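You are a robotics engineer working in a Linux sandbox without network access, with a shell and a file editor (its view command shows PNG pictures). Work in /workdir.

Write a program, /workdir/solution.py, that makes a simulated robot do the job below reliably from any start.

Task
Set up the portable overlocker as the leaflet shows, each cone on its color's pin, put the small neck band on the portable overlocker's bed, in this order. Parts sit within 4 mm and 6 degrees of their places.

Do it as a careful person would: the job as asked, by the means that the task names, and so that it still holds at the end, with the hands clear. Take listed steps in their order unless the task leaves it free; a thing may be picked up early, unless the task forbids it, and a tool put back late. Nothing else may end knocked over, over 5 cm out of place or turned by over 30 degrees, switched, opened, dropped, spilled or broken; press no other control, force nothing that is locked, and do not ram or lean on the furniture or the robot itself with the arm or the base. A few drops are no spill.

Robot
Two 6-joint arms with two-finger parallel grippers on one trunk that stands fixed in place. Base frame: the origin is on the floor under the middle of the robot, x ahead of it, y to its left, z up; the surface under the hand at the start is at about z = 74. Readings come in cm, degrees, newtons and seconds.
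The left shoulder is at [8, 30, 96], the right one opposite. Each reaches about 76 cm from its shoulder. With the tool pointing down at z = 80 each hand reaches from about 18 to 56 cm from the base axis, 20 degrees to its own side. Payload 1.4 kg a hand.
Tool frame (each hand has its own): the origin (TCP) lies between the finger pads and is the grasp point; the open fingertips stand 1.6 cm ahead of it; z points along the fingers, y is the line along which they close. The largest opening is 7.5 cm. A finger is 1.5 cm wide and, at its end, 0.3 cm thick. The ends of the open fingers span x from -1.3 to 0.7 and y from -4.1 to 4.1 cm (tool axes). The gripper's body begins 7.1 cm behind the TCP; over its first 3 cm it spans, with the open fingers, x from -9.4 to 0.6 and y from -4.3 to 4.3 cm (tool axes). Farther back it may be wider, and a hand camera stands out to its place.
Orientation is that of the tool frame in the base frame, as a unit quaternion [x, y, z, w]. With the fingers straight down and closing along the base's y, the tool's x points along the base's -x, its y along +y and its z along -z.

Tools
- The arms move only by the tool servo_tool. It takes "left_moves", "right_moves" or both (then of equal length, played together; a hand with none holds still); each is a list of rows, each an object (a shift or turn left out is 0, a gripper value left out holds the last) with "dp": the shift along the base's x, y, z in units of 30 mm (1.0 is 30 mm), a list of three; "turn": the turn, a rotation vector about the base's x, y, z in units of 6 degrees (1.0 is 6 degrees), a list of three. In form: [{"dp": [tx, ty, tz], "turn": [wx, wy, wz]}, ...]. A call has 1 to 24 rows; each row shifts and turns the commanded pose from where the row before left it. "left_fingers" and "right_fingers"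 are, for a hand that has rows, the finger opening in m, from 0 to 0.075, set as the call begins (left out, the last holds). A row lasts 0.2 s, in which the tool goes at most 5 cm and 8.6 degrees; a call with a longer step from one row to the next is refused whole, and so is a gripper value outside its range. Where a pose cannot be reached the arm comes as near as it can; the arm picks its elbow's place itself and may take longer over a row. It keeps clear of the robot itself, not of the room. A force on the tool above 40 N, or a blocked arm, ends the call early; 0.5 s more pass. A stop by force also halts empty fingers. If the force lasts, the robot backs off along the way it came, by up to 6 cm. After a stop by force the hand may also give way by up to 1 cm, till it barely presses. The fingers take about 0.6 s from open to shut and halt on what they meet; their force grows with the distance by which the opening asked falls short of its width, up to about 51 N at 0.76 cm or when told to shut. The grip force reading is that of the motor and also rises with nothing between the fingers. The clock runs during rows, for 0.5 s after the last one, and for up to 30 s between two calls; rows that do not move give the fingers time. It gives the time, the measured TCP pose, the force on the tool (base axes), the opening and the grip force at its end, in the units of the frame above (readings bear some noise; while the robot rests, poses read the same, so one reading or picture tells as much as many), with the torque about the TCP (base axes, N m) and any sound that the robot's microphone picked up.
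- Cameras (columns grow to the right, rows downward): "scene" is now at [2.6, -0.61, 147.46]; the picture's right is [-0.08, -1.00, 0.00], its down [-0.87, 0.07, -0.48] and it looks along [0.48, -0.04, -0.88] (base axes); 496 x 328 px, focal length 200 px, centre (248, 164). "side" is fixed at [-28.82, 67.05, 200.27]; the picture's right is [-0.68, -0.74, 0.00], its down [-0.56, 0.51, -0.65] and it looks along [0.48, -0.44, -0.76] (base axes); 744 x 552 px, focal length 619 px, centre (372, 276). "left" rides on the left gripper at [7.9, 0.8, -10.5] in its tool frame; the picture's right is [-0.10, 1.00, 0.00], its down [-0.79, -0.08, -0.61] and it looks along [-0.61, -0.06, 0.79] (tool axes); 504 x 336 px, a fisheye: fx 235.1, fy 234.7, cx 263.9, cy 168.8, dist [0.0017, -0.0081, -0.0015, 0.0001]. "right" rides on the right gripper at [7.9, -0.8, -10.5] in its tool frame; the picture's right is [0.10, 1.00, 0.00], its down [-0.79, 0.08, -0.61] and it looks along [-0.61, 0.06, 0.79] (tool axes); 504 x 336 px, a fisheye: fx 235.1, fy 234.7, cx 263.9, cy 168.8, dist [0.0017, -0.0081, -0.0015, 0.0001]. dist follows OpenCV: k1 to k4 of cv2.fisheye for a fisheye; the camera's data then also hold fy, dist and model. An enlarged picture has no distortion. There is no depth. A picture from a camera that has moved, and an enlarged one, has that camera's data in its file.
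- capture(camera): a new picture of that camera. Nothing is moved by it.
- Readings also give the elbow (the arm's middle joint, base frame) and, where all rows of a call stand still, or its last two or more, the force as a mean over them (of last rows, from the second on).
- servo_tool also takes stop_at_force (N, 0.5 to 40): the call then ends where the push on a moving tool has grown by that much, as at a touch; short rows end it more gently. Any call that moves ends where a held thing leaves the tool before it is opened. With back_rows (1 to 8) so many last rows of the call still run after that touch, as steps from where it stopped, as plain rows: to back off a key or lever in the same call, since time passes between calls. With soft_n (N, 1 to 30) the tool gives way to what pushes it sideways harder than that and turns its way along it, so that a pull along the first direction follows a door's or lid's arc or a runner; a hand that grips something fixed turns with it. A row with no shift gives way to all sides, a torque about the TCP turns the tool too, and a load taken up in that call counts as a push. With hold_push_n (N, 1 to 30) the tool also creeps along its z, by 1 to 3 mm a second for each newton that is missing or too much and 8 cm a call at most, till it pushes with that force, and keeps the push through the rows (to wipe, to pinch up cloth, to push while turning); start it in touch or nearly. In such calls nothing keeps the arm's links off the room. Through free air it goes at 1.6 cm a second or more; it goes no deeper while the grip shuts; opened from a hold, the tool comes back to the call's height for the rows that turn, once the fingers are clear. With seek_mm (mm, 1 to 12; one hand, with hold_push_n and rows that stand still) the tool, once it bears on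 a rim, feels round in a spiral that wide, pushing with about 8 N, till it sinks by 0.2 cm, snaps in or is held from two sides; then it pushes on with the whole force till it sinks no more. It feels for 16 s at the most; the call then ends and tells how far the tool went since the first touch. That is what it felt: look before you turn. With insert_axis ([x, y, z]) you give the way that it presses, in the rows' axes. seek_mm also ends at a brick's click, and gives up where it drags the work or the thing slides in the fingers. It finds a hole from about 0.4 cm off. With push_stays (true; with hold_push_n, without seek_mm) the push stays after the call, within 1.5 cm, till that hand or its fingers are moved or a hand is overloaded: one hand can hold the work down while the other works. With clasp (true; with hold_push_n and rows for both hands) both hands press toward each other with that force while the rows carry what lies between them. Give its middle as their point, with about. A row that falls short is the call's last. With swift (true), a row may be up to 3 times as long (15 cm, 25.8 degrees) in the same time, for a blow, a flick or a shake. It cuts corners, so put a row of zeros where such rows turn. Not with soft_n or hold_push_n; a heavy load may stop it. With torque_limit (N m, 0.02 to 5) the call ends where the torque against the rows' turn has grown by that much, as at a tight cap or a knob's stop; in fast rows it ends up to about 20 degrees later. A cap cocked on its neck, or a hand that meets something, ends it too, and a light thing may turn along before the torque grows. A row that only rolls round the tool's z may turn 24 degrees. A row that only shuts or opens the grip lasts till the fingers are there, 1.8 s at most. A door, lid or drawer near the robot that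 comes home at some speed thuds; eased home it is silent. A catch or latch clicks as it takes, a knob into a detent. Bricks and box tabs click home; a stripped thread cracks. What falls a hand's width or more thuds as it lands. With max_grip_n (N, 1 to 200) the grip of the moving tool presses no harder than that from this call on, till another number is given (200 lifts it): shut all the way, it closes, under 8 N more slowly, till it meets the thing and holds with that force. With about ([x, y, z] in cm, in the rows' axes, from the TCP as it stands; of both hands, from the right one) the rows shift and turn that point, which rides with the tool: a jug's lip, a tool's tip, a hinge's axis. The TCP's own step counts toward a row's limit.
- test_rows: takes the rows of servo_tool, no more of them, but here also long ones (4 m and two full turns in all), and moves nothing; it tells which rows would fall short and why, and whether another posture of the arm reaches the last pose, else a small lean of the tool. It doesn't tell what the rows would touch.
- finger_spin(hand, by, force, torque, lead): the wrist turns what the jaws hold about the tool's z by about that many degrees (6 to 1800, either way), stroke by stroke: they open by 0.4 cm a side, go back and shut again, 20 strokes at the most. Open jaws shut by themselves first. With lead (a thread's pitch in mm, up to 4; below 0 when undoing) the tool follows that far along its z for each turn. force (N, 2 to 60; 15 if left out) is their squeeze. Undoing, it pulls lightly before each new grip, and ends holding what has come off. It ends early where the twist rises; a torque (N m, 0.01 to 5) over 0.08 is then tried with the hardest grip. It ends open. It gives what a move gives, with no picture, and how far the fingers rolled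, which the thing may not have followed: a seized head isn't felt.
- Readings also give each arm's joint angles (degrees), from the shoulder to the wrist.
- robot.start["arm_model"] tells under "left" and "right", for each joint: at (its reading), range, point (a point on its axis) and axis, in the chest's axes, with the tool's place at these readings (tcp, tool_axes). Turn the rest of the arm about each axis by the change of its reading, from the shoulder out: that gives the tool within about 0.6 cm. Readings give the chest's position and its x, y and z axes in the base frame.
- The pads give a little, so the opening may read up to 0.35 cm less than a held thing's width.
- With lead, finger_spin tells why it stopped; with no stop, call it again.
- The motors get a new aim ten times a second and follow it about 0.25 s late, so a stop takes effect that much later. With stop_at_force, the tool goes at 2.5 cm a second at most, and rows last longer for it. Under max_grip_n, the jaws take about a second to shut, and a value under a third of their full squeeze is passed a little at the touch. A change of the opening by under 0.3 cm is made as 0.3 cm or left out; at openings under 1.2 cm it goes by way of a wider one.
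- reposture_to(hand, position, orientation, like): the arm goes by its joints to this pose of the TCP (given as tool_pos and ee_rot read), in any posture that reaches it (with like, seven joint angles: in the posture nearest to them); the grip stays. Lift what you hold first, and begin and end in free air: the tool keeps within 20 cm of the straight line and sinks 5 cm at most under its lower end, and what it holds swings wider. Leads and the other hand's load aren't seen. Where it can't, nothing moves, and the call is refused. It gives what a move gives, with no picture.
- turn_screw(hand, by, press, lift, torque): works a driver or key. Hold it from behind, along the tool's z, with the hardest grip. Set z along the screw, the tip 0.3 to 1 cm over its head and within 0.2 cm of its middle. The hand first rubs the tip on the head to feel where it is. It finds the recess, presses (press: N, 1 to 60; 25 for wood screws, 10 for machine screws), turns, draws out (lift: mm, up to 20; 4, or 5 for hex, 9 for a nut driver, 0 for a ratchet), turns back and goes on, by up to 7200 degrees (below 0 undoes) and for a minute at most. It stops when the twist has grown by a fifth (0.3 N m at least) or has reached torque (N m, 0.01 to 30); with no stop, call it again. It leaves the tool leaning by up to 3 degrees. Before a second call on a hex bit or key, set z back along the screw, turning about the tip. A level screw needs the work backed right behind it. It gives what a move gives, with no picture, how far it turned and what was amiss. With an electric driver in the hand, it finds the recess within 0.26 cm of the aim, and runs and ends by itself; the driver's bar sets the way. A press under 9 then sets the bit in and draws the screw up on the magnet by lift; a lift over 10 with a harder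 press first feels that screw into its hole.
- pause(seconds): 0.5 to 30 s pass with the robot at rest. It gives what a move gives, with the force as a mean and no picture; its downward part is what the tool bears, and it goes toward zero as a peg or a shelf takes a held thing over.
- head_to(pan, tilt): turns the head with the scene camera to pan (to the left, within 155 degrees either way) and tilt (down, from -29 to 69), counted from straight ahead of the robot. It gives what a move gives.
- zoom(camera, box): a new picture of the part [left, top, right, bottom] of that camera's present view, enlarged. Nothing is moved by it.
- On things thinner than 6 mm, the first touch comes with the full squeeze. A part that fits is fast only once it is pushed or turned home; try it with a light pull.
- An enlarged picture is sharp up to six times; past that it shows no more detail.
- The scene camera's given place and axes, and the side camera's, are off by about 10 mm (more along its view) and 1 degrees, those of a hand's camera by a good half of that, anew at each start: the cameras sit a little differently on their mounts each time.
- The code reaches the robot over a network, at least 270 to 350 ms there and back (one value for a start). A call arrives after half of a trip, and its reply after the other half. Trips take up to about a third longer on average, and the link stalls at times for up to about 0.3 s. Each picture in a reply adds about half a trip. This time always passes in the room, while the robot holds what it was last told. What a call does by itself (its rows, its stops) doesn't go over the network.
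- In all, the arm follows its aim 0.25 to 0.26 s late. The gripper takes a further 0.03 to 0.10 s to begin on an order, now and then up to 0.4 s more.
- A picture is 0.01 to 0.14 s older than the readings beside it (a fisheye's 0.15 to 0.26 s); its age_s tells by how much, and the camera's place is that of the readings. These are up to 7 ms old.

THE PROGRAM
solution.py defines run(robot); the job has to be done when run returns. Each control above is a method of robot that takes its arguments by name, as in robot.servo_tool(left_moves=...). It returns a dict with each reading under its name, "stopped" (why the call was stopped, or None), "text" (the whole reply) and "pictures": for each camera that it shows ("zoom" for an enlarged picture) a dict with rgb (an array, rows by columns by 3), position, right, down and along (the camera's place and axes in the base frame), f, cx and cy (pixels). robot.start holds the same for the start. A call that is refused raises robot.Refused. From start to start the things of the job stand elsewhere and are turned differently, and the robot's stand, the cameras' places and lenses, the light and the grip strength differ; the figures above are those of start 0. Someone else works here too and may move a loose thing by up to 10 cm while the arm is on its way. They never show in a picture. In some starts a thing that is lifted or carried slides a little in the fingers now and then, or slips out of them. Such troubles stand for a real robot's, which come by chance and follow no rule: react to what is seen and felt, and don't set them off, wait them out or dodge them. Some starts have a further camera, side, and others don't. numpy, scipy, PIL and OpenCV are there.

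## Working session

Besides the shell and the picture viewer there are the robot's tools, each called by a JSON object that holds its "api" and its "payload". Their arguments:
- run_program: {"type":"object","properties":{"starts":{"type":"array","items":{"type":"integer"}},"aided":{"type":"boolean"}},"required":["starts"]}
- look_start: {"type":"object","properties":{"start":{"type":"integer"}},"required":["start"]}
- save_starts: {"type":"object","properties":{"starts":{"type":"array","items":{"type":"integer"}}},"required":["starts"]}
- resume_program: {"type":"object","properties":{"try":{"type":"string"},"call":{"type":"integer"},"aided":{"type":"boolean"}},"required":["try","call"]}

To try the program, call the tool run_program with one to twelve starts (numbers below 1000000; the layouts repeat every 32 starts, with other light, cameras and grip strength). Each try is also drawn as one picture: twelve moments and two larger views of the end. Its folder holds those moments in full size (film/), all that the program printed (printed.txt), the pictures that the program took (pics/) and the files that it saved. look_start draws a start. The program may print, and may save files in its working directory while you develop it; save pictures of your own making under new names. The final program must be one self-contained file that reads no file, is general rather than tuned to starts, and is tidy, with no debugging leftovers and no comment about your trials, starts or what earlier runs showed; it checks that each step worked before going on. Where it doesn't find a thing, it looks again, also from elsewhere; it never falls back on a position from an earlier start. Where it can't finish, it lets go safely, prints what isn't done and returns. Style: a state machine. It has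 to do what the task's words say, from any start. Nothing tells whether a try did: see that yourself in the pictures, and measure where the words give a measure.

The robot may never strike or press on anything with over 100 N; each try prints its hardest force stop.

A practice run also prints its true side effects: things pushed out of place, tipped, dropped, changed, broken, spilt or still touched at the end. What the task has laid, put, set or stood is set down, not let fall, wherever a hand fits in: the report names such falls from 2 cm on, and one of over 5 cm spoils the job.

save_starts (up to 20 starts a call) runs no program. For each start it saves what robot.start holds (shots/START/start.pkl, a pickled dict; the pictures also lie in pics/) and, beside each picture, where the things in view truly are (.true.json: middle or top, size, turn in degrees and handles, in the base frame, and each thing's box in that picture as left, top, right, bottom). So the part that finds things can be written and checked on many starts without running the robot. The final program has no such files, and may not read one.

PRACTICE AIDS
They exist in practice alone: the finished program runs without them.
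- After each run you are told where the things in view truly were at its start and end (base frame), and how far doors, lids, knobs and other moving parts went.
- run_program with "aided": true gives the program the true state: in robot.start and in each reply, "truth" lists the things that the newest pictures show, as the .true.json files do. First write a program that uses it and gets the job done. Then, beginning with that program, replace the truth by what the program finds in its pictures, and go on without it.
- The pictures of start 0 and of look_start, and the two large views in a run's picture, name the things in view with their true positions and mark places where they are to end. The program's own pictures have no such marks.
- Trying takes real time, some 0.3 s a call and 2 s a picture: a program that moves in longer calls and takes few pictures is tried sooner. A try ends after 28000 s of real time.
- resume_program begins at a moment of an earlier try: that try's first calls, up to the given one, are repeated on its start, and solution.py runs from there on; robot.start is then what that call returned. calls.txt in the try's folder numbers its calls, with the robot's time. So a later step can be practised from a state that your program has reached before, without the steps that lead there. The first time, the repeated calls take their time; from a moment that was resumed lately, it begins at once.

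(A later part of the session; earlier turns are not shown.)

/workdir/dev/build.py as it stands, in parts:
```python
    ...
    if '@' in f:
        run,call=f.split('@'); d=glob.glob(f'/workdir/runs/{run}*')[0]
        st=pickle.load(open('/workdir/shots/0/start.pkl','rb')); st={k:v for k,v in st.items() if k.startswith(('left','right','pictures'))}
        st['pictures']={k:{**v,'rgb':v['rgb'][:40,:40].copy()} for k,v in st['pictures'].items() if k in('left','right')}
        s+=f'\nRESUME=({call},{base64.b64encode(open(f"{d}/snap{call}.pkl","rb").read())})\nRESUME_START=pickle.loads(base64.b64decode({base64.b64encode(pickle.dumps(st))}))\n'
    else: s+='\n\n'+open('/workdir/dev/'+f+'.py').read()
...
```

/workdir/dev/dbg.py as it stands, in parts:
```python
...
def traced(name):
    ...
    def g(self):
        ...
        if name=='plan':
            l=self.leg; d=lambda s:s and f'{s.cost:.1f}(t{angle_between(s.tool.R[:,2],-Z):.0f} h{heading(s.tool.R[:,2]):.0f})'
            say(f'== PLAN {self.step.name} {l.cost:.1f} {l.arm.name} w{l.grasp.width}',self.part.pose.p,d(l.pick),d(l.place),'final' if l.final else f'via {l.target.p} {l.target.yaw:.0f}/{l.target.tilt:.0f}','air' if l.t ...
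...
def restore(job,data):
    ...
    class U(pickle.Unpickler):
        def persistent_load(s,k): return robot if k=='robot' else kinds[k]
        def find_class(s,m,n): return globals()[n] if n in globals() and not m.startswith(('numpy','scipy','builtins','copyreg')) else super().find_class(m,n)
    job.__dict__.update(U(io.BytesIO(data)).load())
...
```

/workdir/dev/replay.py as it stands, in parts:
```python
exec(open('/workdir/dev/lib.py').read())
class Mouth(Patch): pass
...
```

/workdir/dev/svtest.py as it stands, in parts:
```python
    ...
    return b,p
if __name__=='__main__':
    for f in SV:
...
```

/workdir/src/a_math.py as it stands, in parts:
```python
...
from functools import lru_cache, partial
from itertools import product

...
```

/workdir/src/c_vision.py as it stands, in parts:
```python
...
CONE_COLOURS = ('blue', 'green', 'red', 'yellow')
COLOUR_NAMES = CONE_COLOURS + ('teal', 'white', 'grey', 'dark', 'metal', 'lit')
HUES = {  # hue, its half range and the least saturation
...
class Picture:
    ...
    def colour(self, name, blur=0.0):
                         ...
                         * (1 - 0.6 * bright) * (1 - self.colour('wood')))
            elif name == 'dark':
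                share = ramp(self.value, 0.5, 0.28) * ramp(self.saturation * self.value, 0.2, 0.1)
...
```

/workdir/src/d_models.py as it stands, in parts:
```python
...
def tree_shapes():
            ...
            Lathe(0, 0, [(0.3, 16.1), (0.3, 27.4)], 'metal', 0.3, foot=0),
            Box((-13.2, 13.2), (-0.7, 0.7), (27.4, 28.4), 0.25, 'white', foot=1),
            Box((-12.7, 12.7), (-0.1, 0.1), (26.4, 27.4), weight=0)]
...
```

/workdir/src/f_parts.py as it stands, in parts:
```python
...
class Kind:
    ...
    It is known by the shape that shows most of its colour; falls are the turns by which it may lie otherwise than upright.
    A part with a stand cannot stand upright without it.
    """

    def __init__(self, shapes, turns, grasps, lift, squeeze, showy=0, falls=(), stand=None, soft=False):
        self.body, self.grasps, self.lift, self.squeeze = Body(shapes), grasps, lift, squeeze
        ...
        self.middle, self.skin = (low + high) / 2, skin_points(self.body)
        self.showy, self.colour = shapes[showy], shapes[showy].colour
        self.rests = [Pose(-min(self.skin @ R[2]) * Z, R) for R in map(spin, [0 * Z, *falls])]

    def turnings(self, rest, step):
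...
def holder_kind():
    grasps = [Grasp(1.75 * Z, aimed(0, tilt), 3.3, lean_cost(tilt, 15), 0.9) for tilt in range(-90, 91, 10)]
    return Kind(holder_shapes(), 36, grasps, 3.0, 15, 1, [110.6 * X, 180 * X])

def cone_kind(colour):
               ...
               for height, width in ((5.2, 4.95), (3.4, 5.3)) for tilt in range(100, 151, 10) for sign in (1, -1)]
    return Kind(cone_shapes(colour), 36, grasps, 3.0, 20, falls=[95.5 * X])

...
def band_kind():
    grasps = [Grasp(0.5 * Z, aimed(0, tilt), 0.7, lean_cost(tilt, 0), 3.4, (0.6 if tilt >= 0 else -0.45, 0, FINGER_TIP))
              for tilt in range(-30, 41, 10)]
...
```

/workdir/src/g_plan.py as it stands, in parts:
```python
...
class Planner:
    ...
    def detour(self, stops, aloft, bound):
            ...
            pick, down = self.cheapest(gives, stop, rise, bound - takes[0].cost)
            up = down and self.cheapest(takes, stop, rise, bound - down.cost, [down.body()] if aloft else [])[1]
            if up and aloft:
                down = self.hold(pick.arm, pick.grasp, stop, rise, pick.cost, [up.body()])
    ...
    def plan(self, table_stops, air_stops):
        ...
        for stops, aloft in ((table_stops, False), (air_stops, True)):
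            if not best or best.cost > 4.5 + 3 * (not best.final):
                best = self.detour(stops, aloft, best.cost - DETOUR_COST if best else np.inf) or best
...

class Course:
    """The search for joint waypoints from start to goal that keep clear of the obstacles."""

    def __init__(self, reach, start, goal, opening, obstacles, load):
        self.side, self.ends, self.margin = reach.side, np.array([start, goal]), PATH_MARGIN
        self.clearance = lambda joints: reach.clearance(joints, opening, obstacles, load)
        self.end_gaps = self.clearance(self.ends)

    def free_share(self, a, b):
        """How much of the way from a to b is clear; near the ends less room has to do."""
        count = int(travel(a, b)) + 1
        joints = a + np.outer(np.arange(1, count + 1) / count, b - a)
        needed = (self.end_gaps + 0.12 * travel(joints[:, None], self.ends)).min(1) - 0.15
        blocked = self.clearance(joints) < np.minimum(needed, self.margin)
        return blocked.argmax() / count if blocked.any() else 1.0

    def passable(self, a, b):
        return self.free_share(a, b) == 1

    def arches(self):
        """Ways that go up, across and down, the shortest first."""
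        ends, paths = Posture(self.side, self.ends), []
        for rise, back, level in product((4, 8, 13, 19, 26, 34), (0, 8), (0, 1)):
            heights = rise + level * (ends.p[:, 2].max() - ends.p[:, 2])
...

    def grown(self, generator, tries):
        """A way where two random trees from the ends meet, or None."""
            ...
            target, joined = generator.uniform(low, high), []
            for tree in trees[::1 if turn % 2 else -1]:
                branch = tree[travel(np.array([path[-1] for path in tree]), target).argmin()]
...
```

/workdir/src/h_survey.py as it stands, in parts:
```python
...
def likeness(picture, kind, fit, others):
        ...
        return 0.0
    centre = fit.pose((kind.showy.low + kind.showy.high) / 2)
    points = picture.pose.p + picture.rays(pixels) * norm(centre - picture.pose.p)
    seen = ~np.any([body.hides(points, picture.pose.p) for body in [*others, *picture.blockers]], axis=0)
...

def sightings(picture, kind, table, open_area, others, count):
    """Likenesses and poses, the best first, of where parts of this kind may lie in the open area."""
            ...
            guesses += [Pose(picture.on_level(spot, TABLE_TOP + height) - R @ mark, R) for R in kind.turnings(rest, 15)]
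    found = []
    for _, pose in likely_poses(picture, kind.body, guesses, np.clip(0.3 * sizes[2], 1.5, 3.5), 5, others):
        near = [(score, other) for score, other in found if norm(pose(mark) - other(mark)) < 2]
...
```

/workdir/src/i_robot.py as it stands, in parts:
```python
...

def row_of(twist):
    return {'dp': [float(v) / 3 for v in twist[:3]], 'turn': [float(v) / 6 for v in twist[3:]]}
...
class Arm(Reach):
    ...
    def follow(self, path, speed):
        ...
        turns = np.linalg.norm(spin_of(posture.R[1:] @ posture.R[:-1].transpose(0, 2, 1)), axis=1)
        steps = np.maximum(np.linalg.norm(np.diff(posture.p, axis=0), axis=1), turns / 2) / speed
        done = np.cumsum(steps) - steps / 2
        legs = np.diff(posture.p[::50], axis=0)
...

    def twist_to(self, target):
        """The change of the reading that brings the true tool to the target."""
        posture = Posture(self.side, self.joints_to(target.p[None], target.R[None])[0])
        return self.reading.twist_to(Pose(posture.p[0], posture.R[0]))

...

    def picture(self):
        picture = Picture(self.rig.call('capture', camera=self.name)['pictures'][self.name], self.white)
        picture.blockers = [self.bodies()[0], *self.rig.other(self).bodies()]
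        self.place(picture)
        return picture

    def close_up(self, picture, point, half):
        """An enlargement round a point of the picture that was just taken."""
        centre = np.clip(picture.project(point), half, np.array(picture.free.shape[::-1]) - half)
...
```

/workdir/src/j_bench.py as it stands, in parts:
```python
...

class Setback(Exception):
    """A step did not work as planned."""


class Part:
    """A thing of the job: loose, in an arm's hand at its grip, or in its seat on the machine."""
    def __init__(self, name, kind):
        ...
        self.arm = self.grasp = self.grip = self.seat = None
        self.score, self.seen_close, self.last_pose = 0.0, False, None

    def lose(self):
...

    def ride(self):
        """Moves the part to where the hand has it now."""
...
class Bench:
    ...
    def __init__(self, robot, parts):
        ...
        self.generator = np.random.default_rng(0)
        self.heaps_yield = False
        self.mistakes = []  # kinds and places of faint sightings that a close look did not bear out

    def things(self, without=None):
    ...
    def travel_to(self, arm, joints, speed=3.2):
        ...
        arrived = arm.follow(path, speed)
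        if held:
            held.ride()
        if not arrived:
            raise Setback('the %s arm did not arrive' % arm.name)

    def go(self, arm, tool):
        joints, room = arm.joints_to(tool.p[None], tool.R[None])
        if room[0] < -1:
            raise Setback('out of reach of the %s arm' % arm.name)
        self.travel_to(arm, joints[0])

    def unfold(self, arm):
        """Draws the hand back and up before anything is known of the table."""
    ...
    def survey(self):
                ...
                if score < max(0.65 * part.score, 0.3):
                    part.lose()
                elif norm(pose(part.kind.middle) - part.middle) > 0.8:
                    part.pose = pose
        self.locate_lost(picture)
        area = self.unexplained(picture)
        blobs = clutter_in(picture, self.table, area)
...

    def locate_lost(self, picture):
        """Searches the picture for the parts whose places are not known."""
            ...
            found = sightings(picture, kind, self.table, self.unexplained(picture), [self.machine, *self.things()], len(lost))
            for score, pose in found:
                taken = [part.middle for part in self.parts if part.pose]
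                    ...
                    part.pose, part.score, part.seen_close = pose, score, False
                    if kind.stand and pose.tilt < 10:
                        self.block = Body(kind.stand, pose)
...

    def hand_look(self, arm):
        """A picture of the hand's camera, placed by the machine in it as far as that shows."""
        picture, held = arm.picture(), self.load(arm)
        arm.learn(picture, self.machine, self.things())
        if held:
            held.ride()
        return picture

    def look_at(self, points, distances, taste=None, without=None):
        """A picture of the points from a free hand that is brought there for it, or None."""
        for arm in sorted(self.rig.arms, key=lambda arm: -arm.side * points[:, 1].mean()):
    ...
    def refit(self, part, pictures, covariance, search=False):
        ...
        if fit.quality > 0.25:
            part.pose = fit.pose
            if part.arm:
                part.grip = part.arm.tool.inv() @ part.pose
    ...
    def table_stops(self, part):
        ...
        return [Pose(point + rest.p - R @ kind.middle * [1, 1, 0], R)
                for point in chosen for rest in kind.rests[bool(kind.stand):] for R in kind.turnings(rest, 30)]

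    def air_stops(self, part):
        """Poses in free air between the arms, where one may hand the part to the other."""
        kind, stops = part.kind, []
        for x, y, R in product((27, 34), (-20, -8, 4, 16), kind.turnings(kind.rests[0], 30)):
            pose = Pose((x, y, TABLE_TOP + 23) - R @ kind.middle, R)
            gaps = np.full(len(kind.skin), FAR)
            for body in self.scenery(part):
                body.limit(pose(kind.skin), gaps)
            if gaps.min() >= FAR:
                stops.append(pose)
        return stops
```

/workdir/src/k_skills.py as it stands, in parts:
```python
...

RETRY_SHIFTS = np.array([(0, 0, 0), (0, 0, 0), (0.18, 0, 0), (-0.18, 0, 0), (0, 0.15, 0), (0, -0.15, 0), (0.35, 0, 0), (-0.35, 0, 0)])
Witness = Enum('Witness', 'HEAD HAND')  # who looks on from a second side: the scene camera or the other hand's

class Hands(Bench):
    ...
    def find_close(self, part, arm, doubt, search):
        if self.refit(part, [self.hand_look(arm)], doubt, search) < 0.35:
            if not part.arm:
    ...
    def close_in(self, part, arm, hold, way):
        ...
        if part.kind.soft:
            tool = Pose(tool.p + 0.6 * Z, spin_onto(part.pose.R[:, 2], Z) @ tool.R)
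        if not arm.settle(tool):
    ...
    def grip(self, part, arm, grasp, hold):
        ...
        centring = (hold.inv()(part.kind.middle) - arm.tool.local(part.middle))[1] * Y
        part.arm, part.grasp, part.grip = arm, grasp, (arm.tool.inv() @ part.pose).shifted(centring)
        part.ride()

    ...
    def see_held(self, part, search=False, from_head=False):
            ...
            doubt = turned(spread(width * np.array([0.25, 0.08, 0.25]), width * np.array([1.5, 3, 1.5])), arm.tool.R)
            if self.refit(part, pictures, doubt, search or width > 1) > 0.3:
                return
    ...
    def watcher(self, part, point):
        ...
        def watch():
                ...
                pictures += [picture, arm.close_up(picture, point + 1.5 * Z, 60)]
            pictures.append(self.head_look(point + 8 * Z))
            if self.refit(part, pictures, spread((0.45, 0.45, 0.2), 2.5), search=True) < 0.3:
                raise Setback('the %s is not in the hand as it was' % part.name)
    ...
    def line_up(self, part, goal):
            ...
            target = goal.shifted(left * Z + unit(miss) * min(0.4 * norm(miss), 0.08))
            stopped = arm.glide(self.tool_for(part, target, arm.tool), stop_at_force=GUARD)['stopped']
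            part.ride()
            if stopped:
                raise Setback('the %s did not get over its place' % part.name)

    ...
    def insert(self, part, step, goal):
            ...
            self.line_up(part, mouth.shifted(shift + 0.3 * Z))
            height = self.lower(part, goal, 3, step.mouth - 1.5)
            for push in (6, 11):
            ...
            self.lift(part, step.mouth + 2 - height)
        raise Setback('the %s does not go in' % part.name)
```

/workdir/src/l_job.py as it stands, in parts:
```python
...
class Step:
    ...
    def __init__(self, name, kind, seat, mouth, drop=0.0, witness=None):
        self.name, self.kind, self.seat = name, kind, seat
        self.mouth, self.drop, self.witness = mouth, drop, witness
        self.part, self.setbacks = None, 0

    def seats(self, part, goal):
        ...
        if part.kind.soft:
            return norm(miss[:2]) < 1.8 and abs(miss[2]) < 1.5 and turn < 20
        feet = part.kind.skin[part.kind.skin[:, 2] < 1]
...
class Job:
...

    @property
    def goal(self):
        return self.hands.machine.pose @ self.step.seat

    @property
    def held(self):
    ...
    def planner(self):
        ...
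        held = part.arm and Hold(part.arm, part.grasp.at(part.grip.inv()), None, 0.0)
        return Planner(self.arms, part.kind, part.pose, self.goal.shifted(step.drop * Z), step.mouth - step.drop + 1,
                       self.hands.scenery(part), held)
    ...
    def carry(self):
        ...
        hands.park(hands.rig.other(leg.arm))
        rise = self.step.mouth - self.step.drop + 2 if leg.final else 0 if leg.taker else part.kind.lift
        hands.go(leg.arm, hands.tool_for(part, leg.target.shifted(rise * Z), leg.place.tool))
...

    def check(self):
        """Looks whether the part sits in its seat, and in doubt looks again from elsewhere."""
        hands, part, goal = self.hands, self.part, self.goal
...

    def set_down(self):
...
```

```bash
cd /workdir && python - <<'E'
exec(open('/workdir/dev/ed.py').read())
# pale bar
sub('c_vision',"('teal', 'white', 'grey', 'dark', 'metal', 'lit')","('teal', 'white', 'grey', 'pale', 'dark', 'metal', 'lit')")
sub('c_vision',"            elif name == 'dark':","            elif name == 'pale':\n                share = np.maximum(self.colour('white'), 0.35 * self.colour('grey'))\n            elif name == 'dark':")
sub('d_models',"(27.4, 28.4), 0.25, 'white', foot=1)","(27.4, 28.4), 0.25, 'pale', foot=1)")
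sub('f_parts',"self.showy, self.colour = shapes[showy], shapes[showy].colour","self.showy, self.colour = shapes[showy], shapes[showy].colour.replace('pale', 'white')")
# Setback earlier, reach check, rest
sub('j_bench','''class Setback(Exception):
    """A step did not work as planned."""


''','')
sub('i_robot','''def row_of(twist):''','''class Setback(Exception):
    """A step did not work as planned."""


def row_of(twist):''')
between('i_robot',"    def twist_to(self, target):","        return self.reading.twist_to(Pose(posture.p[0]",'''    def posture_for(self, target):
        """The joint readings at which the true tool is at the target."""
        joints, room = self.joints_to(target.p[None], target.R[None])
        if room[0] < -2:
            raise Setback('out of reach of the %s arm' % self.name)
        return joints[0]

    def twist_to(self, target):
        """The change of the reading that brings the true tool to the target."""
        posture = Posture(self.side, self.posture_for(target))
''')
between('j_bench',"    def go(self, arm, tool):","    def unfold",'''    def go(self, arm, tool):
        self.travel_to(arm, arm.posture_for(tool))

''')
sub('i_robot','''        steps = np.maximum(np.linalg.norm(np.diff(posture.p, axis=0), axis=1), turns / 2) / speed
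''','''        shifts, bending = np.linalg.norm(np.diff(posture.p, axis=0), axis=1), np.abs(np.diff(fine[:, :3], axis=0)).max(1)
        steps = np.max([shifts, turns / 2, bending / 1.8], axis=0) / speed
''')
between('i_robot',"    def picture(self):","        picture.blockers = [self.bodies()[0]",'''    def picture(self):
        """A picture of the hand's camera, taken when the arm has come to rest."""
        for _ in range(3):
            picture = Picture(self.rig.call('capture', camera=self.name)['pictures'][self.name], self.white)
            if norm(picture.given.p - self.reading(self.given_mount.p)) < 0.08:
                break
            self.rig.call('pause', seconds=0.5)
''')
between('j_bench',"    def hand_look(self, arm):","        if held:\n            held.ride()\n        return picture",'''    def hand_look(self, arm):
        """A picture of the hand's camera, placed by the machine in it as far as that shows; a surprise takes a second one."""
        expected, known, held = arm.tool, (arm.errors, arm.doubt), self.load(arm)
        for _ in range(2):
            arm.errors, arm.doubt = known
            picture = arm.picture()
            arm.learn(picture, self.machine, self.things())
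            if norm(arm.tool.p - expected.p) < 0.45:
                break
''')
# course
between('g_plan',"class Course:","    def passable(self",'''class Course:
    """The search for joint waypoints from start to goal that keep clear of the obstacles and tip the hand little."""

    def __init__(self, reach, start, goal, opening, obstacles, load):
        self.side, self.ends, self.margin = reach.side, np.array([start, goal]), PATH_MARGIN
        self.clearance = lambda joints: reach.clearance(joints, opening, obstacles, load)
        self.end_gaps, self.end_ups = self.clearance(self.ends), Posture(self.side, self.ends).R[:, 2]
        self.tipping = angle_between(*self.end_ups) + (110 if load is None else 60)

    def strays(self, joints):
        """Whether the hand is tipped far from how it is at the ends, or the arm needlessly stretched."""
        tipped = np.degrees(np.arccos(np.clip(Posture(self.side, joints).R[:, 2] @ self.end_ups.T, -1, 1))).sum(1)
        return (tipped > self.tipping) | (joints[:, 2] < min(self.ends[:, 2].min() - 8, 45))

    def free_share(self, a, b):
        """How much of the way from a to b is clear; near the ends less room has to do."""
        count = int(travel(a, b)) + 1
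        joints = a + np.outer(np.arange(1, count + 1) / count, b - a)
        needed = (self.end_gaps + 0.12 * travel(joints[:, None], self.ends)).min(1) - 0.15
        blocked = (self.clearance(joints) < np.minimum(needed, self.margin)) | self.strays(joints)
        return blocked.argmax() / count if blocked.any() else 1.0

''')
between('g_plan',"    def grown(self, generator, tries):","            for tree in trees[::1",'''    def landmarks(self, generator, count):
        """Random postures round the straight way, mostly over it and nearer to the robot."""
        way = Posture(self.side, self.ends[0] + generator.uniform(0, 1, (count, 1)) * (self.ends[1] - self.ends[0]))
        p = way.p + generator.uniform([-25, -15, -4], [8, 15, 30], (count, 3))
        R = spins(generator.normal(0, [10, 10, 35], (count, 3))) @ way.R
        joints, room = joints_for(self.side, p, R)
        return joints[(room > 4) & ~self.strays(joints)]

    def grown(self, generator, tries):
        """A way where two random trees from the ends meet, or None."""
        trees = [[[end]] for end in self.ends]
        for turn, target in enumerate(self.landmarks(generator, 4 * tries)[:tries]):
            joined = []
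''')
# rise
sub('l_job',"        self.mouth, self.drop, self.witness = mouth, drop, witness\n","        self.mouth, self.drop, self.witness = mouth, drop, witness\n        self.rise = mouth - drop + 1.8  # so far over where it is let go, the part is clear of its guide\n")
sub('l_job',"self.goal.shifted(step.drop * Z), step.mouth - step.drop + 1,","self.goal.shifted(step.drop * Z), step.rise,")
sub('l_job',"rise = self.step.mouth - self.step.drop + 2 if leg.final","rise = self.step.rise if leg.final")
sub('l_job',"norm(miss[:2]) < 1.8 and abs(miss[2]) < 1.5 and turn < 20","norm(miss[:2]) < 2.4 and abs(miss[2]) < 1.5 and turn < 30")
sub('g_plan',"best.cost > 4.5 + 3 * (not best.final)","best.cost > 3.5 + 4 * (not best.final)")
# insert
between('k_skills',"            height = self.lower(part, goal, 3, step.mouth - 1.5)","        raise Setback('the %s does not go in'",'''            height = self.lower(part, goal, 3, step.mouth - 2)
            for push in (6, 11):
                if step.drop + 0.3 < height < max(step.mouth - 1.1, step.mouth / 2):
                    height = self.lower(part, goal, push, -0.6)
            if height < max(step.drop + 0.55, min(step.mouth - 1.5, 1.8)):
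                return
            self.lift(part, step.drop + step.rise - height)
''')
sub('k_skills','''            stopped = arm.glide(self.tool_for(part, target, arm.tool), stop_at_force=GUARD)['stopped']
            part.ride()
            if stopped:
''','''            tool = self.tool_for(part, target, arm.tool)
            if norm(arm.tool.twist_to(tool)[3:]) > 15:
                raise Setback('the %s has turned in the hand' % part.name)
            stopped = arm.glide(tool, stop_at_force=GUARD)['stopped']
            part.ride()
            if stopped or norm(part.pose.p - target.p) > 1.5:
''')
E
cat > dev/off.py <<'E'
# offline: restore a snapshot as a Job without robot
exec(open('/workdir/dev/lib.py').read())
import io
def restore(run,call=None):
    d=glob.glob(f'/workdir/runs/{run}')[0]; st=load('/workdir/shots/0/start.pkl')
    class Fake:
        start=st
        class Refused(Exception): pass
    job=Job(Fake); kinds=[s.kind for s in job.steps]
    class U(pickle.Unpickler):
        def persistent_load(s,k): return Fake if k=='robot' else kinds[k]
        def find_class(s,m,n): return globals()[n] if n in globals() and not m.startswith(('numpy','scipy','builtins','copyreg')) else super().find_class(m,n)
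    job.__dict__.update(U(open(f'{d}/snap{call}.pkl','rb')).load())
    for s in job.steps:
        if not hasattr(s,'rise'): s.rise=s.mouth-s.drop+1.8
    return job
def snaps(run): return sorted(int(f.split('snap')[-1][:-4]) for f in glob.glob(f'/workdir/runs/{run}/snap*'))
def dsc(s): return s and f'{s.cost:.1f}(t{angle_between(s.tool.R[:,2],-Z):.0f} h{heading(s.tool.R[:,2]):.0f})'
def course(job,arm,a,b,opening,part=None,grip=None):
    t=time.time(); c=Course(arm,a,b,opening,job.hands.obstacles(arm,part),part and grip(part.kind.skin)); p=c.find()
    if p is None: return f'NONE {time.time()-t:.1f}s gaps {c.end_gaps}'
    p=np.array(p); fine=np.vstack([np.linspace(u,v,10) for u,v in zip(p,p[1:])]); P=Posture(arm.side,fine)
    return f'{len(p)}pt {travel(p[1:],p[:-1]).sum():.0f}/{travel(a,b):.0f} z{P.p[:,2].max():.0f} {time.time()-t:.1f}s'
def rehearse(job):
    t=time.time()
    try: job.plan()
    except Setback as e: return f'{e} {time.time()-t:.0f}s'
    l,part,arm=job.leg,job.part,job.leg.arm
    s=f"{job.step.name[-7:]} {l.cost:.1f} {arm.name[0]} w{l.grasp.width} {dsc(l.pick)} {dsc(l.place)} {'' if l.final else 'air' if l.taker else 'table'} {time.time()-t:.0f}s"
    if l.pick:
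        grip=l.pick.tool.inv()@part.pose; rise=job.step.rise if l.final else 0 if l.taker else part.kind.lift
        s+=' | '+course(job,arm,arm.joints,arm.posture_for(l.pick.tool.shifted(l.pick.way)),l.grasp.opening)
        s+=' | '+course(job,arm,arm.posture_for(l.pick.tool.shifted(part.kind.lift*Z)),arm.posture_for(l.place.tool.shifted(rise*Z)),l.grasp.width,part,grip)
    return s
if __name__=='__main__' and len(sys.argv)>1:
    for a in sys.argv[1:]:
        run,calls=(a.split('@')+[''])[:2]
        for c in map(int,calls.split(',')) if calls else snaps(run): print(run[9:],c,rehearse(restore(run,c)),flush=True)
E
sed -i 's/best.cost > 3.5 + 4 \* (not best.final)/best.cost > 3.5 + 4 * (not best.final)/' src/g_plan.py; timeout 550 python dev/off.py 030_start1@403,521 030_start4@392 030_start5@451 030_start9@445 030_start2@387 030_start7@447 030_start13@424 030_start3@483 030_start6@425 030_start8@390
```

```text
1 403 ad tree 4.9 r w1.45 3.6(t75 h40) 1.3(t76 h40)  12s | 7pt 75/69 z131 0.5s | 7pt 132/97 z119 1.5s
1 521 ck band 2.8 r w0.7 1.2(t2 h-157) 1.6(t0 h0)  1s | 2pt 56/56 z131 0.0s | 8pt 83/61 z99 0.7s
4 392 ad tree 2.5 r w1.4 0.3(t40 h-6) 0.5(t40 h60) air 14s | 2pt 39/39 z131 0.0s | 10pt 108/68 z122 6.6s
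5 451 ad tree 4.8 r w1.4 0.3(t40 h-0) 0.5(t40 h0)  12s | 2pt 41/41 z131 0.0s | 9pt 137/67 z118 3.2s
9 445 ad tree 5.2 r w0.9 2.4(t54 h42) 2.2(t55 h40)  10s | 7pt 58/54 z131 0.4s | 8pt 106/68 z115 1.1s
2 387 ad tree 2.4 r w1.45 1.4(t75 h38) 1.0(t76 h40)  4s | 4pt 67/65 z131 0.2s | 6pt 143/67 z125 0.2s
7 447 ad tree 2.6 r w1.45 1.6(t75 h44) 1.0(t76 h40)  5s | 4pt 63/60 z131 0.2s | 6pt 141/66 z124 0.2s
13 424 ad tree 2.9 r w1.45 1.9(t75 h46) 1.0(t76 h39)  5s | 8pt 71/61 z131 0.2s | 6pt 146/70 z123 0.2s
3 483 ad tree 3.5 r w1.4 0.2(t50 h9) 0.9(t50 h0) air 13s | 2pt 38/38 z131 0.0s | 2pt 77/77 z113 0.0s
6 425 ad tree 1.4 r w1.45 0.8(t75 h49) 0.6(t76 h49)  5s | 7pt 59/56 z131 0.2s | 6pt 138/63 z122 0.2s
8 390 ad tree 1.2 r w1.45 0.6(t75 h50) 0.6(t76 h50)  4s | 7pt 57/55 z131 0.2s | 6pt 127/54 z122 0.2s
```

```bash
cd /workdir && python - <<'E'
exec(open('/workdir/dev/ed.py').read())
between('j_bench',"    def air_stops(self, part):","",'''    def air_stops(self, part):
        """Poses in free air between the arms, where one may hand the part to the other."""
        kind, stops = part.kind, []
        for x, y, R in product((27, 34), (-20, -8, 4, 16), kind.turnings(kind.rests[0], 30)):
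            poses = (Pose((x, y, TABLE_TOP + height) - R @ kind.middle, R) for height in (23, 29, 35))
            stops += islice((pose for pose in poses if self.room_for(part, pose) >= FAR), 1)
        return stops

    def room_for(self, part, pose):
        """How far the part at this pose would be from all else."""
        gaps = np.full(len(part.kind.skin), FAR)
        for body in self.scenery(part):
            body.limit(pose(part.kind.skin), gaps)
        return gaps.min()
''')
sub('a_math',"from itertools import product","from itertools import islice, product")
E
timeout 550 python dev/off.py 030_start1@403 030_start5@437 030_start9@445 030_start4@392 030_start11@446
```

```text
1 403 ad tree 4.7 r w1.4 0.2(t50 h-1) 1.8(t50 h30) air 18s | 2pt 39/39 z131 0.0s | 6pt 81/74 z117 1.0s
5 437 ad tree 4.3 r w1.4 0.3(t50 h-0) 1.5(t50 h30) air 18s | 2pt 43/43 z131 0.0s | 8pt 106/78 z131 1.0s
9 445 ad tree 4.7 r w1.4 0.4(t60 h2) 0.8(t60 h30) air 15s | 2pt 46/46 z131 0.0s | 2pt 61/61 z118 0.0s
4 392 ad tree 2.5 r w1.4 0.3(t40 h-6) 0.5(t40 h60) air 22s | 2pt 39/39 z131 0.0s | 10pt 108/68 z122 7.9s
11 446 ad tree 3.1 r w1.4 0.2(t50 h10) 0.2(t50 h30) air 23s | 2pt 38/38 z131 0.0s | 5pt 79/78 z114 0.5s
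```

```bash
cd /workdir && cat > dev/chk.py <<'E'
import glob,re,sys,collections
import numpy as np
Q=collections.defaultdict(list); A=collections.defaultdict(list)
for f in sorted(glob.glob(f'/workdir/runs/{sys.argv[1]}*/log.txt')):
    st=None;n=0
    for l in open(f):
        m=re.search(r'== (\w+) (.*)',l)
        if m and m.group(1)!='PLAN':
            if st=='SEAT': A[name].append(n)
            st,name,n=m.group(1),m.group(2).split()[-1],0
        if 'lower F3' in l: n+=1
        m=re.search(r'refit .* q(\d\.\d+)',l)
        if m: Q[st,name].append(float(m.group(1)))
for k in sorted(Q): v=np.sort(Q[k]); print(k,len(v),v[:4],np.median(v))
print({k:np.bincount(v).tolist() for k,v in A.items()})
E
python dev/chk.py 030
```

```text
('APPROACH', 'band') 9 [0.91 0.93 0.93 0.96] 0.98
('APPROACH', 'catcher') 15 [0.64 0.71 0.72 0.73] 0.84
('APPROACH', 'cone') 44 [0.7  0.78 0.79 0.79] 0.885
('APPROACH', 'extension') 13 [0.85 0.86 0.87 0.88] 0.92
('APPROACH', 'holder') 56 [0.27 0.38 0.6  0.75] 0.915
('APPROACH', 'tree') 15 [0.56 0.6  0.62 0.69] 0.76
('CARRY', 'catcher') 15 [0.71 0.72 0.76 0.76] 0.8
('CARRY', 'cone') 44 [0.52 0.53 0.57 0.57] 0.65
('CARRY', 'extension') 12 [0.81 0.83 0.89 0.9 ] 0.925
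('CARRY', 'holder') 47 [0.63 0.63 0.63 0.7 ] 0.82
('CARRY', 'tree') 11 [0.56 0.63 0.75 0.77] 0.83
('CHECK', 'band') 11 [0.19 0.27 0.32 0.34] 0.46
('CHECK', 'catcher') 12 [0.81 0.81 0.84 0.86] 0.905
('CHECK', 'cone') 44 [0.73 0.73 0.73 0.76] 0.8
('CHECK', 'extension') 12 [0.74 0.8  0.83 0.89] 0.92
('CHECK', 'holder') 53 [0.2  0.24 0.26 0.26] 0.87
('CHECK', 'tree') 9 [0.45 0.73 0.82 0.84] 0.85
('GRASP', 'band') 9 [0.83 0.88 0.9  0.9 ] 0.93
('GRASP', 'catcher') 30 [0.55 0.61 0.61 0.62] 0.785
('GRASP', 'cone') 88 [0.5  0.55 0.58 0.6 ] 0.735
('GRASP', 'extension') 26 [0.45 0.8  0.8  0.81] 0.865
('GRASP', 'holder') 99 [0.16 0.71 0.73 0.74] 0.89
('GRASP', 'tree') 26 [0.24 0.26 0.3  0.35] 0.79
('HAND_OVER', 'tree') 6 [0.67 0.73 0.74 0.77] 0.755
('SEAT', 'catcher') 57 [0.69 0.71 0.72 0.73] 0.81
('SEAT', 'cone') 46 [0.46 0.48 0.53 0.53] 0.64
('SEAT', 'extension') 24 [0.7  0.74 0.74 0.78] 0.85
('SEAT', 'holder') 56 [0.21 0.25 0.26 0.66] 0.84
('SEAT', 'tree') 25 [0.5  0.6  0.62 0.62] 0.73
{'extension': [0, 12], 'catcher': [0, 6, 2, 0, 2, 2], 'holder': [0, 47], 'cone': [0, 44], 'tree': [0, 8, 0, 1], 'band': [0, 8]}
```

```bash
cd /workdir && for r in runs/030_*; do echo "# ${r:9} $(grep 'PLAN trim' $r/log.txt | tail -1 | sed 's/.*\] //')"; awk '/== SEAT trim/{p=1} /== CHECK trim/{p=0} p' $r/log.txt | python3 -c "
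import sys,re
e='';lq=''
for l in sys.stdin:
    l=re.sub(' +',' ',l).replace('[ ','[')
    if 'learn' in l: lq=re.search(r'q\S+ n\d+',l).group(0)
    if 'refit' in l: e=re.search(r' (t\S+ y\S+) ',l).group(1)+' '+l[l.index('err'):].strip().replace('true tilt','T')+' L'+lq; lq=''
    if 'lower' in l: print('  ',l[l.index('F'):].strip(),e); e=''"; done | cut -c1-140
```

```text
# start1 0.6(t30 h-90) 1.2(t30 h90) final  
   F3 from [-0.07 0.1 1.16] h -0.02 [0.01 0.07] [-4. 1. 6.] t0.2 y-179.8 err [-0.04 0.07 0.04] T 0 yaw 180.0 Lq0.49 n109
# start10 0.3(t20 h-31) 0.3(t20 h0) final  
   F3 from [0.12 -0. 1.35] h -0.15 [0.23 -0.02] [-6. -1. 6.] t0.3 y0.2 err [0.11 -0.04 -0.09] T 0 yaw 0.0 Lq0.42 n63
# start11 0.3(t20 h-31) 0.3(t20 h-1) final  
   F3 from [-0.2 -0.08 1.02] h 0.86 [-0.08 -0.09] [1. -0. 5.] t0.3 y-1.1 err [0.18 -0.05 -0.11] T 1 yaw 0.0 L
   F3 from [-0.03 -0.08 1.38] h -0.27 [0.16 -0.03] [3. 1. 6.] t0.9 y-0.7 err [0.17 -0.02 -0.12] T 1 yaw 0.0 L
# start13 0.8(t35 h-83) 0.8(t35 h89) final  
   F3 from [-0.02 -0.07 1.31] h -0.04 [0.07 -0.08] [1. 0. 6.] t0.3 y178.9 err [0.07 -0.01 0.14] T 0 yaw 180.0 L
# start2 0.9(t36 h-91) 0.8(t35 h90) final  
   F3 from [-0.08 -0. 1.34] h -0.04 [0.03 0.05] [-4. -1. 5.] t0.7 y180.0 err [-0.02 0.07 0.07] T 0 yaw -180.0 L
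# start3 0.3(t15 h-31) 0.3(t10 h0) final  
   F3 from [-0.06 0.01 1.13] h 0.64 [-0.09 0.06] [2. 0. 5.] t0.4 y0.4 err [-0.08 -0.05 -0.23] T 1 yaw 0.0 Lq0.48 n70
   F3 from [0.05 0.03 1.66] h 0.65 [0.14 0.01] [6. 0. 5.] t1.0 y0.4 err [-0.06 -0.06 -0.18] T 2 yaw 0.0 L
   F3 from [0.25 0.02 1.62] h 0.83 [0.28 0.1 ] [4. 0. 5.] t0.6 y0.1 err [-0.06 -0. -0.15] T 1 yaw 0.0 L
   F3 from [-0.17 -0.03 1.58] h -0.26 [-0.05 -0.07] [-2. -1. 6.] t0.2 y0.5 err [-0.07 0.02 -0.13] T 1 yaw 0.0 L
# start4 0.6(t30 h-101) 1.2(t30 h89) final  
   F3 from [-0.03 -0.04 1.34] h 0.00 [-0.01 -0.01] [1. -0. 5.] t0.3 y-0.9 err [-0.05 0.14 0.13] T 0 yaw -180.0 Lq0.44 n87
# start5 0.7(t35 h-74) 0.9(t35 h90) final  
   F3 from [-0.12 0.04 1.2 ] h 0.56 [-0.44 0.1 ] [0. 0. 5.] t0.2 y-179.6 err [-0.05 0.09 0.08] T 1 yaw 0.0 L
   F3 from [0.12 -0.06 1.33] h -0.02 [0.1 -0.01] [-2. 0. 6.] t0.2 y-179.3 err [-0.02 0.08 0.08] T 0 yaw 0.0 L
# start6 1.9(t51 h-2) 1.6(t50 h-1) final  
   F3 from [0.01 0.07 1.26] h 0.72 [0.25 0.15] [-6. -1. 7.] t0.7 y-1.1 err [0.14 -0.1 -0.03] T 2 yaw 0.0 Lq0.36 n59
   F3 from [0.02 -0.07 1.4 ] h 0.88 [0.92 0.2 ] [-1. -1. 6.] t0.8 y-0.6 err [0.1 -0.09 -0.09] T 3 yaw 0.0 Lq0.38 n71
   F3 from [0.07 0.12 1.3 ] h 0.62 [0.2 0.13] [-5. -1. 7.] t0.8 y-1.1 err [0.14 -0.08 -0.06] T 2 yaw 0.0 Lq0.00 n58
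   F3 from [-0.27 -0.16 1.24] h -0.10 [0.26 -0.1 ] [-7. -2. 10.] t0.5 y-0.7 err [0.11 -0.04 -0.06] T 1 yaw 0.0 Lq0.32 n57
# start7 0.9(t35 h-86) 0.8(t35 h90) final  
   F3 from [0.16 0.08 1.43] h 0.97 [0.17 0.08] [-3. -0. 6.] t0.7 y-179.4 err [-0.02 0.12 0.04] T 1 yaw -180.0 Lq0.48 n95
   F3 from [0.07 -0.06 1.44] h 0.86 [0.22 0.08] [4. -0. 4.] t0.6 y-179.8 err [0.01 0.08 0.1 ] T 1 yaw 180.0 Lq0.49 n93
   F3 from [0.21 0.19 1.59] h 0.91 [0.1 0.22] [0. -2. 5.] t0.4 y-179.7 err [-0.02 0.08 0.12] T 0 yaw -180.0 Lq0.48 n96
   F3 from [-0.03 -0.16 1.16] h 0.98 [-0.02 -0.15] [2. -1. 4.] t0.5 y-179.7 err [-0.01 0.06 0.16] T 1 yaw -180.0 Lq0.45 n91
   F3 from [-0.06 -0.23 1.47] h 0.03 [-0.06 -0.08] [7. -0. 4.] t0.4 y-179.8 err [0.04 0.05 0.09] T 0 yaw 180.0 Lq0.49 n95
# start8 0.8(t50 h0) 1.5(t50 h0) final  
   F3 from [0.01 0.05 1.44] h 0.00 [0.11 0. ] [-4. -2. 7.] t0.1 y0.1 err [0. 0.04 0.14] T 0 yaw 0.0 Lq0.50 n75
# start9 0.9(t35 h-88) 0.8(t35 h90) final  
   F3 from [-0.09 0.16 1.48] h 0.93 [0.12 0.41] [-2. -0. 4.] t0.2 y-179.6 err [-0.02 0.08 0.11] T 0 yaw -180.0 L
   F3 from [0.01 -0.02 1.41] h 0.58 [0.45 0.09] [-1. 0. 5.] t0.2 y179.6 err [0. -0.07 0.06] T 1 yaw 180.0 Lq0.46 n132
   F3 from [0.1 0.22 1.29] h 0.92 [0.26 0.46] [-2. -2. 5.] t0.2 y-179.6 err [0.01 0.11 0.07] T 1 yaw 180.0 Lq0.50 n132
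   F3 from [-0.13 -0.29 1.42] h 0.87 [-0.04 -0.17] [-2. -1. 8.] t0.2 y179.7 err [0.06 0.01 0.03] T 1 yaw 180.0 Lq0.49 n136
   F3 from [-0.12 0.07 1.48] h -0.00 [-0.06 0.08] [-0. 0. 5.] t0.4 y-179.8 err [-0.01 0.02 0.04] T 0 yaw -180.0 L
```

```bash
cd /workdir && python - <<'E'
exec(open('/workdir/dev/ed.py').read())
# thresholds
sub('k_skills',"doubt, search) < 0.35:","doubt, search) < 0.42:")
sub('k_skills',"search or width > 1) > 0.3:","search or width > 1) > 0.38:")
sub('k_skills',"height < max(step.mouth - 1.1, step.mouth / 2):","height < max(step.mouth - 1.1, 0.72 * step.mouth):")
between('k_skills',"RETRY_SHIFTS = ","Witness = ","""RETRY_SHIFTS = 0.14 * np.array([0 * X, 0 * X, -X, Y, X, -Y, -2.2 * X, 2.2 * X])
""")
sub('k_skills',"            pictures.append(self.head_look(point + 8 * Z))\n","            pictures += [self.head_look(point + 8 * Z), self.head_look(part.mark)]\n")
# kinds
sub('f_parts','''    A part with a stand cannot stand upright without it.
    """''','''    A part with a stand cannot stand upright without it; one that is let go with its lean falls upright.
    """''')
sub('f_parts',"showy=0, falls=(), stand=None, soft=False):","showy=0, falls=(), lean=None, stand=None, soft=False):")
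sub('f_parts','''        self.rests = [Pose(-min(self.skin @ R[2]) * Z, R) for R in map(spin, [0 * Z, *falls])]
''','''        self.mark = (self.showy.low + self.showy.high) / 2
        self.rests = [self.touching(turn) for turn in (0, *falls)]
        self.leans = [self.touching(lean)] if lean else []

    def touching(self, turn):
        """The pose in which the part, turned by so much about its x, touches the level zero."""
        R = spin(turn * X)
        return Pose(-min(self.skin @ R[2]) * Z, R)

    def settled(self, pose):
        """How the part lies after it is let go on the table in this pose."""
        return upright(pose(self.middle) * (X + Y) + min(pose(self.skin)[:, 2]) * Z) if 10 < pose.tilt < 60 else pose
''')
sub('f_parts',"3.0, 15, 1, [110.6 * X, 180 * X])","3.0, 15, 1, falls=(110.6, 180), lean=38)")
sub('f_parts',"falls=[95.5 * X])","falls=(95.5,))")
sub('g_plan',"self.cheapest(takes, stop, rise, bound - down.cost,","self.cheapest(takes, self.kind.settled(stop), rise, bound - down.cost,\n                                        ")
sub('g_plan',"\n                                         [down.body()]","\n                                        [down.body()]")
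sub('j_bench',"for point in chosen for rest in kind.rests[bool(kind.stand):] for R in kind.turnings(rest, 30)]","for point in chosen for rest in kind.rests + kind.leans for R in kind.turnings(rest, 30) if not kind.stand]")
# part
sub('j_bench',"        self.score, self.seen_close, self.last_pose = 0.0, False, None\n","        self.score, self.seen_close, self.last_pose, self.handled = 0.0, False, None, False\n")
sub('j_bench','''    def ride(self):''','''    @property
    def mark(self):
        return self.pose(self.kind.mark)

    def ride(self):''')
sub('k_skills',"        part.arm, part.grasp, part.grip = arm, grasp, (arm.tool.inv() @ part.pose).shifted(centring)\n","        part.arm, part.grasp, part.grip, part.handled = arm, grasp, (arm.tool.inv() @ part.pose).shifted(centring), True\n")
# survey
sub('h_survey',"    centre = fit.pose((kind.showy.low + kind.showy.high) / 2)\n    points = picture.pose.p + picture.rays(pixels) * norm(centre - picture.pose.p)","    points = picture.pose.p + picture.rays(pixels) * norm(fit.pose(kind.mark) - picture.pose.p)")
between('h_survey',"def sightings(","    found = []\n    for _, pose in likely_poses(picture, kind.body",'''def changes(picture, before):
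    """A mask of where the picture differs from an earlier one of the same view."""
    if before is None or before.free.shape != picture.free.shape or norm(before.c - picture.c) > 1:
        return np.zeros(picture.free.shape, bool)
    old, new = (np.log(cv2.GaussianBlur(p.image, (0, 0), 1.5) + 25) for p in (before, picture))
    return grown(opened(np.abs(new - old - np.median(new - old, (0, 1))).max(2) > 0.13, 3), 5)


def supports(picture, pixel, height, bodies):
    """The levels of the table and the bodies on which a point at this pixel may stand so high."""
    levels = np.arange(TABLE_TOP + 14, TABLE_TOP + 1.5, -0.2)
    feet, gaps = picture.on_level(pixel, levels[:, None] + height) - height * Z, np.ones(len(levels))
    for body in bodies:
        body.limit(feet, gaps)
    return [TABLE_TOP + BOARD / 2, *levels[1:][np.diff((gaps < 0.1).astype(int)) > 0]]


def sightings(picture, kind, table, open_area, others, count, fallen):
    """Likenesses and poses, the best first, of where parts of this kind may lie; fallen ones also on the others."""
    mark, sizes = kind.mark, np.sort(kind.showy.high - kind.showy.low)
    scale = picture.f[0] / (picture.pose.p[2] - TABLE_TOP - mark[2])
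    share = picture.colour(kind.colour)
    share = share * (open_area & ~opened(closed(share * open_area > 0.3, 6), 0.65 * scale * norm(sizes[:2])))
    guesses = []
    for rest in kind.rests if fallen or kind.round else kind.rests[:1]:
        height = rest(mark)[2]
        for spot in peaks(share * over_table(picture, table, BOARD / 2 + height), int(np.clip(4 * sizes[2], 24, 45)), 20):
            guesses += [Pose(picture.on_level(spot, level + height) - R @ mark, R)
                        for level in supports(picture, spot, height, others if fallen else []) for R in kind.turnings(rest, 15)]
''')
sub('j_bench',"        self.heaps_yield = False\n","        self.heaps_yield = False\n        self.orderly = None  # the last picture of the survey in which no part was missing\n")
sub('j_bench',"        self.locate_lost(picture)\n        area = self.unexplained(picture)","        self.locate_lost(picture, changes(picture, self.orderly))\n        if self.orderly is None or all(part.pose for part in self.parts):\n            self.orderly = picture\n        area = self.unexplained(picture)")
between('j_bench',"    def locate_lost(self, picture):","            for score, pose in found:",'''    def locate_lost(self, picture, changed=False):
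        """Searches what is unexplained or changed in the picture for the parts whose places are not known."""
        for kind in dict.fromkeys(part.kind for part in self.parts if not part.pose):
            lost = [part for part in self.parts if part.kind is kind and not part.pose]
            found = sightings(picture, kind, self.table, self.unexplained(picture) | changed, [self.machine, *self.things()],
                              len(lost), any(part.handled for part in lost))
''')
sub('j_bench',"                    if kind.stand and pose.tilt < 10:","                    if kind.stand and pose.tilt < 10 and pose.p[2] < TABLE_TOP + 2:")
# job
between('l_job',"    def check(self):","    def hand_over(self):",'''    def check(self):
        """Looks whether the part sits in its seat, and in doubt looks again from elsewhere."""
        hands, part, goal = self.hands, self.part, self.goal
        part.seen_close, part.score = False, 0.0
        doubt = spread((1, 1, 0.2), (1, 1, 8)) if part.kind.soft else spread((0.25, 0.25, 0.4), 2)
        picture, seen = hands.hand_look(self.leg.arm), False
        for width in (1, 2, 4):
            if picture:
                quality = hands.refit(part, [picture, hands.head_look(part.mark)], width ** 2 * doubt, True)
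                seen = quality > (0.33 if part.kind.soft else 0.52)
            if seen and self.step.seats(part, goal):
                self.step.part, part.seat, part.pose = part, self.step.seat, goal
                return State.SURVEY
            picture = width < 4 and hands.look_at(part.pose(part.kind.skin[:12]), (20, 36), without=part)
        if not seen:
            part.lose()
        raise Setback('the %s does not sit in its place' % part.name)

    def set_down(self):
        self.hands.put_down(self.part, self.leg.target)
        self.hands.let_go(self.part, self.leg.place.way)
        self.part.lose()
        return State.SURVEY

''')
sub('l_job',"                part.score = 0.0\n                return State.RECOVER","                part.lose()\n                return State.RECOVER")
sub('j_bench','''            part.pose = fit.pose
            if part.arm:''','''            part.pose = upright(fit.pose.p, fit.pose.yaw) if part.kind.soft else fit.pose
            if part.arm:''')
sub('k_skills',"            tool = Pose(tool.p + 0.6 * Z, spin_onto(part.pose.R[:, 2], Z) @ tool.R)","            tool = tool.shifted(0.6 * Z)")
sub('f_parts',"Grasp(0.5 * Z, aimed(0, tilt), 0.7,","Grasp(0.5 * Z, aimed(0, tilt), 0.6,")
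E
grep -n -A12 "def limit" src/b_shapes.py | head -40; python dev/build.py dbg; cat dev/svtest.py | cut -c1-200 | head -20
```

```text
224:    def limit(self, points, distances):
225-        """Lowers each of the distances to that of its point from the body."""
226-        local = self.pose.local(points)
227-        close = near_box(local, *self.bounds(), distances)
228-        if len(close):
229-            local, best = local[close], distances[close]
230-            for shape in self.solids:
231-                chosen = near_box(local, shape.low, shape.high, best)
232-                if len(chosen):
233-                    best[chosen] = np.minimum(best[chosen], shape.distance(local[chosen]))
234-            distances[close] = best
235-
236-    def hides(self, points, eye):
2617 lines 130 kB
exec(open('/workdir/dev/sv.py').read())
class FakeRig:
    def __init__(s,D):
        s.D=D; s.askew=Pose(); s.arms=[]
    def panorama(s,pts):
        p=Picture(equalised(s.D)[0]); p.pose=p.given@s.askew
        J=s.D['joints']; bl=[]
        for side,j in zip((1,-1),J):
            r=Reach(side); c,rad=r.balls(np.array(j),3.0); ch=np.r_[:len(LINK_RADII),-5:0]; P=Posture(side,np.array(j))
            bl+=[Body(hand_shapes(3.0),Pose(P.p[0],P.R[0])),Body([Balls(c[0,ch],rad[ch])])]
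        p.blockers=bl; return p
def bench_for(D):
    steps=[s for st in leaflet() for s in st]
    global Rig
    keep=Rig; Rig=lambda robot:FakeRig(D)
    try: b=Hands(None,[Part(s.name,s.kind) for s in steps])
    finally: Rig=keep
    return b,steps
def test(f,save=True):
    D=load(f); T=uniq(D['truth']); M=trueM(T); b,steps=bench_for(D); t=time.time(); p=b.survey(); t=time.time()-t
```

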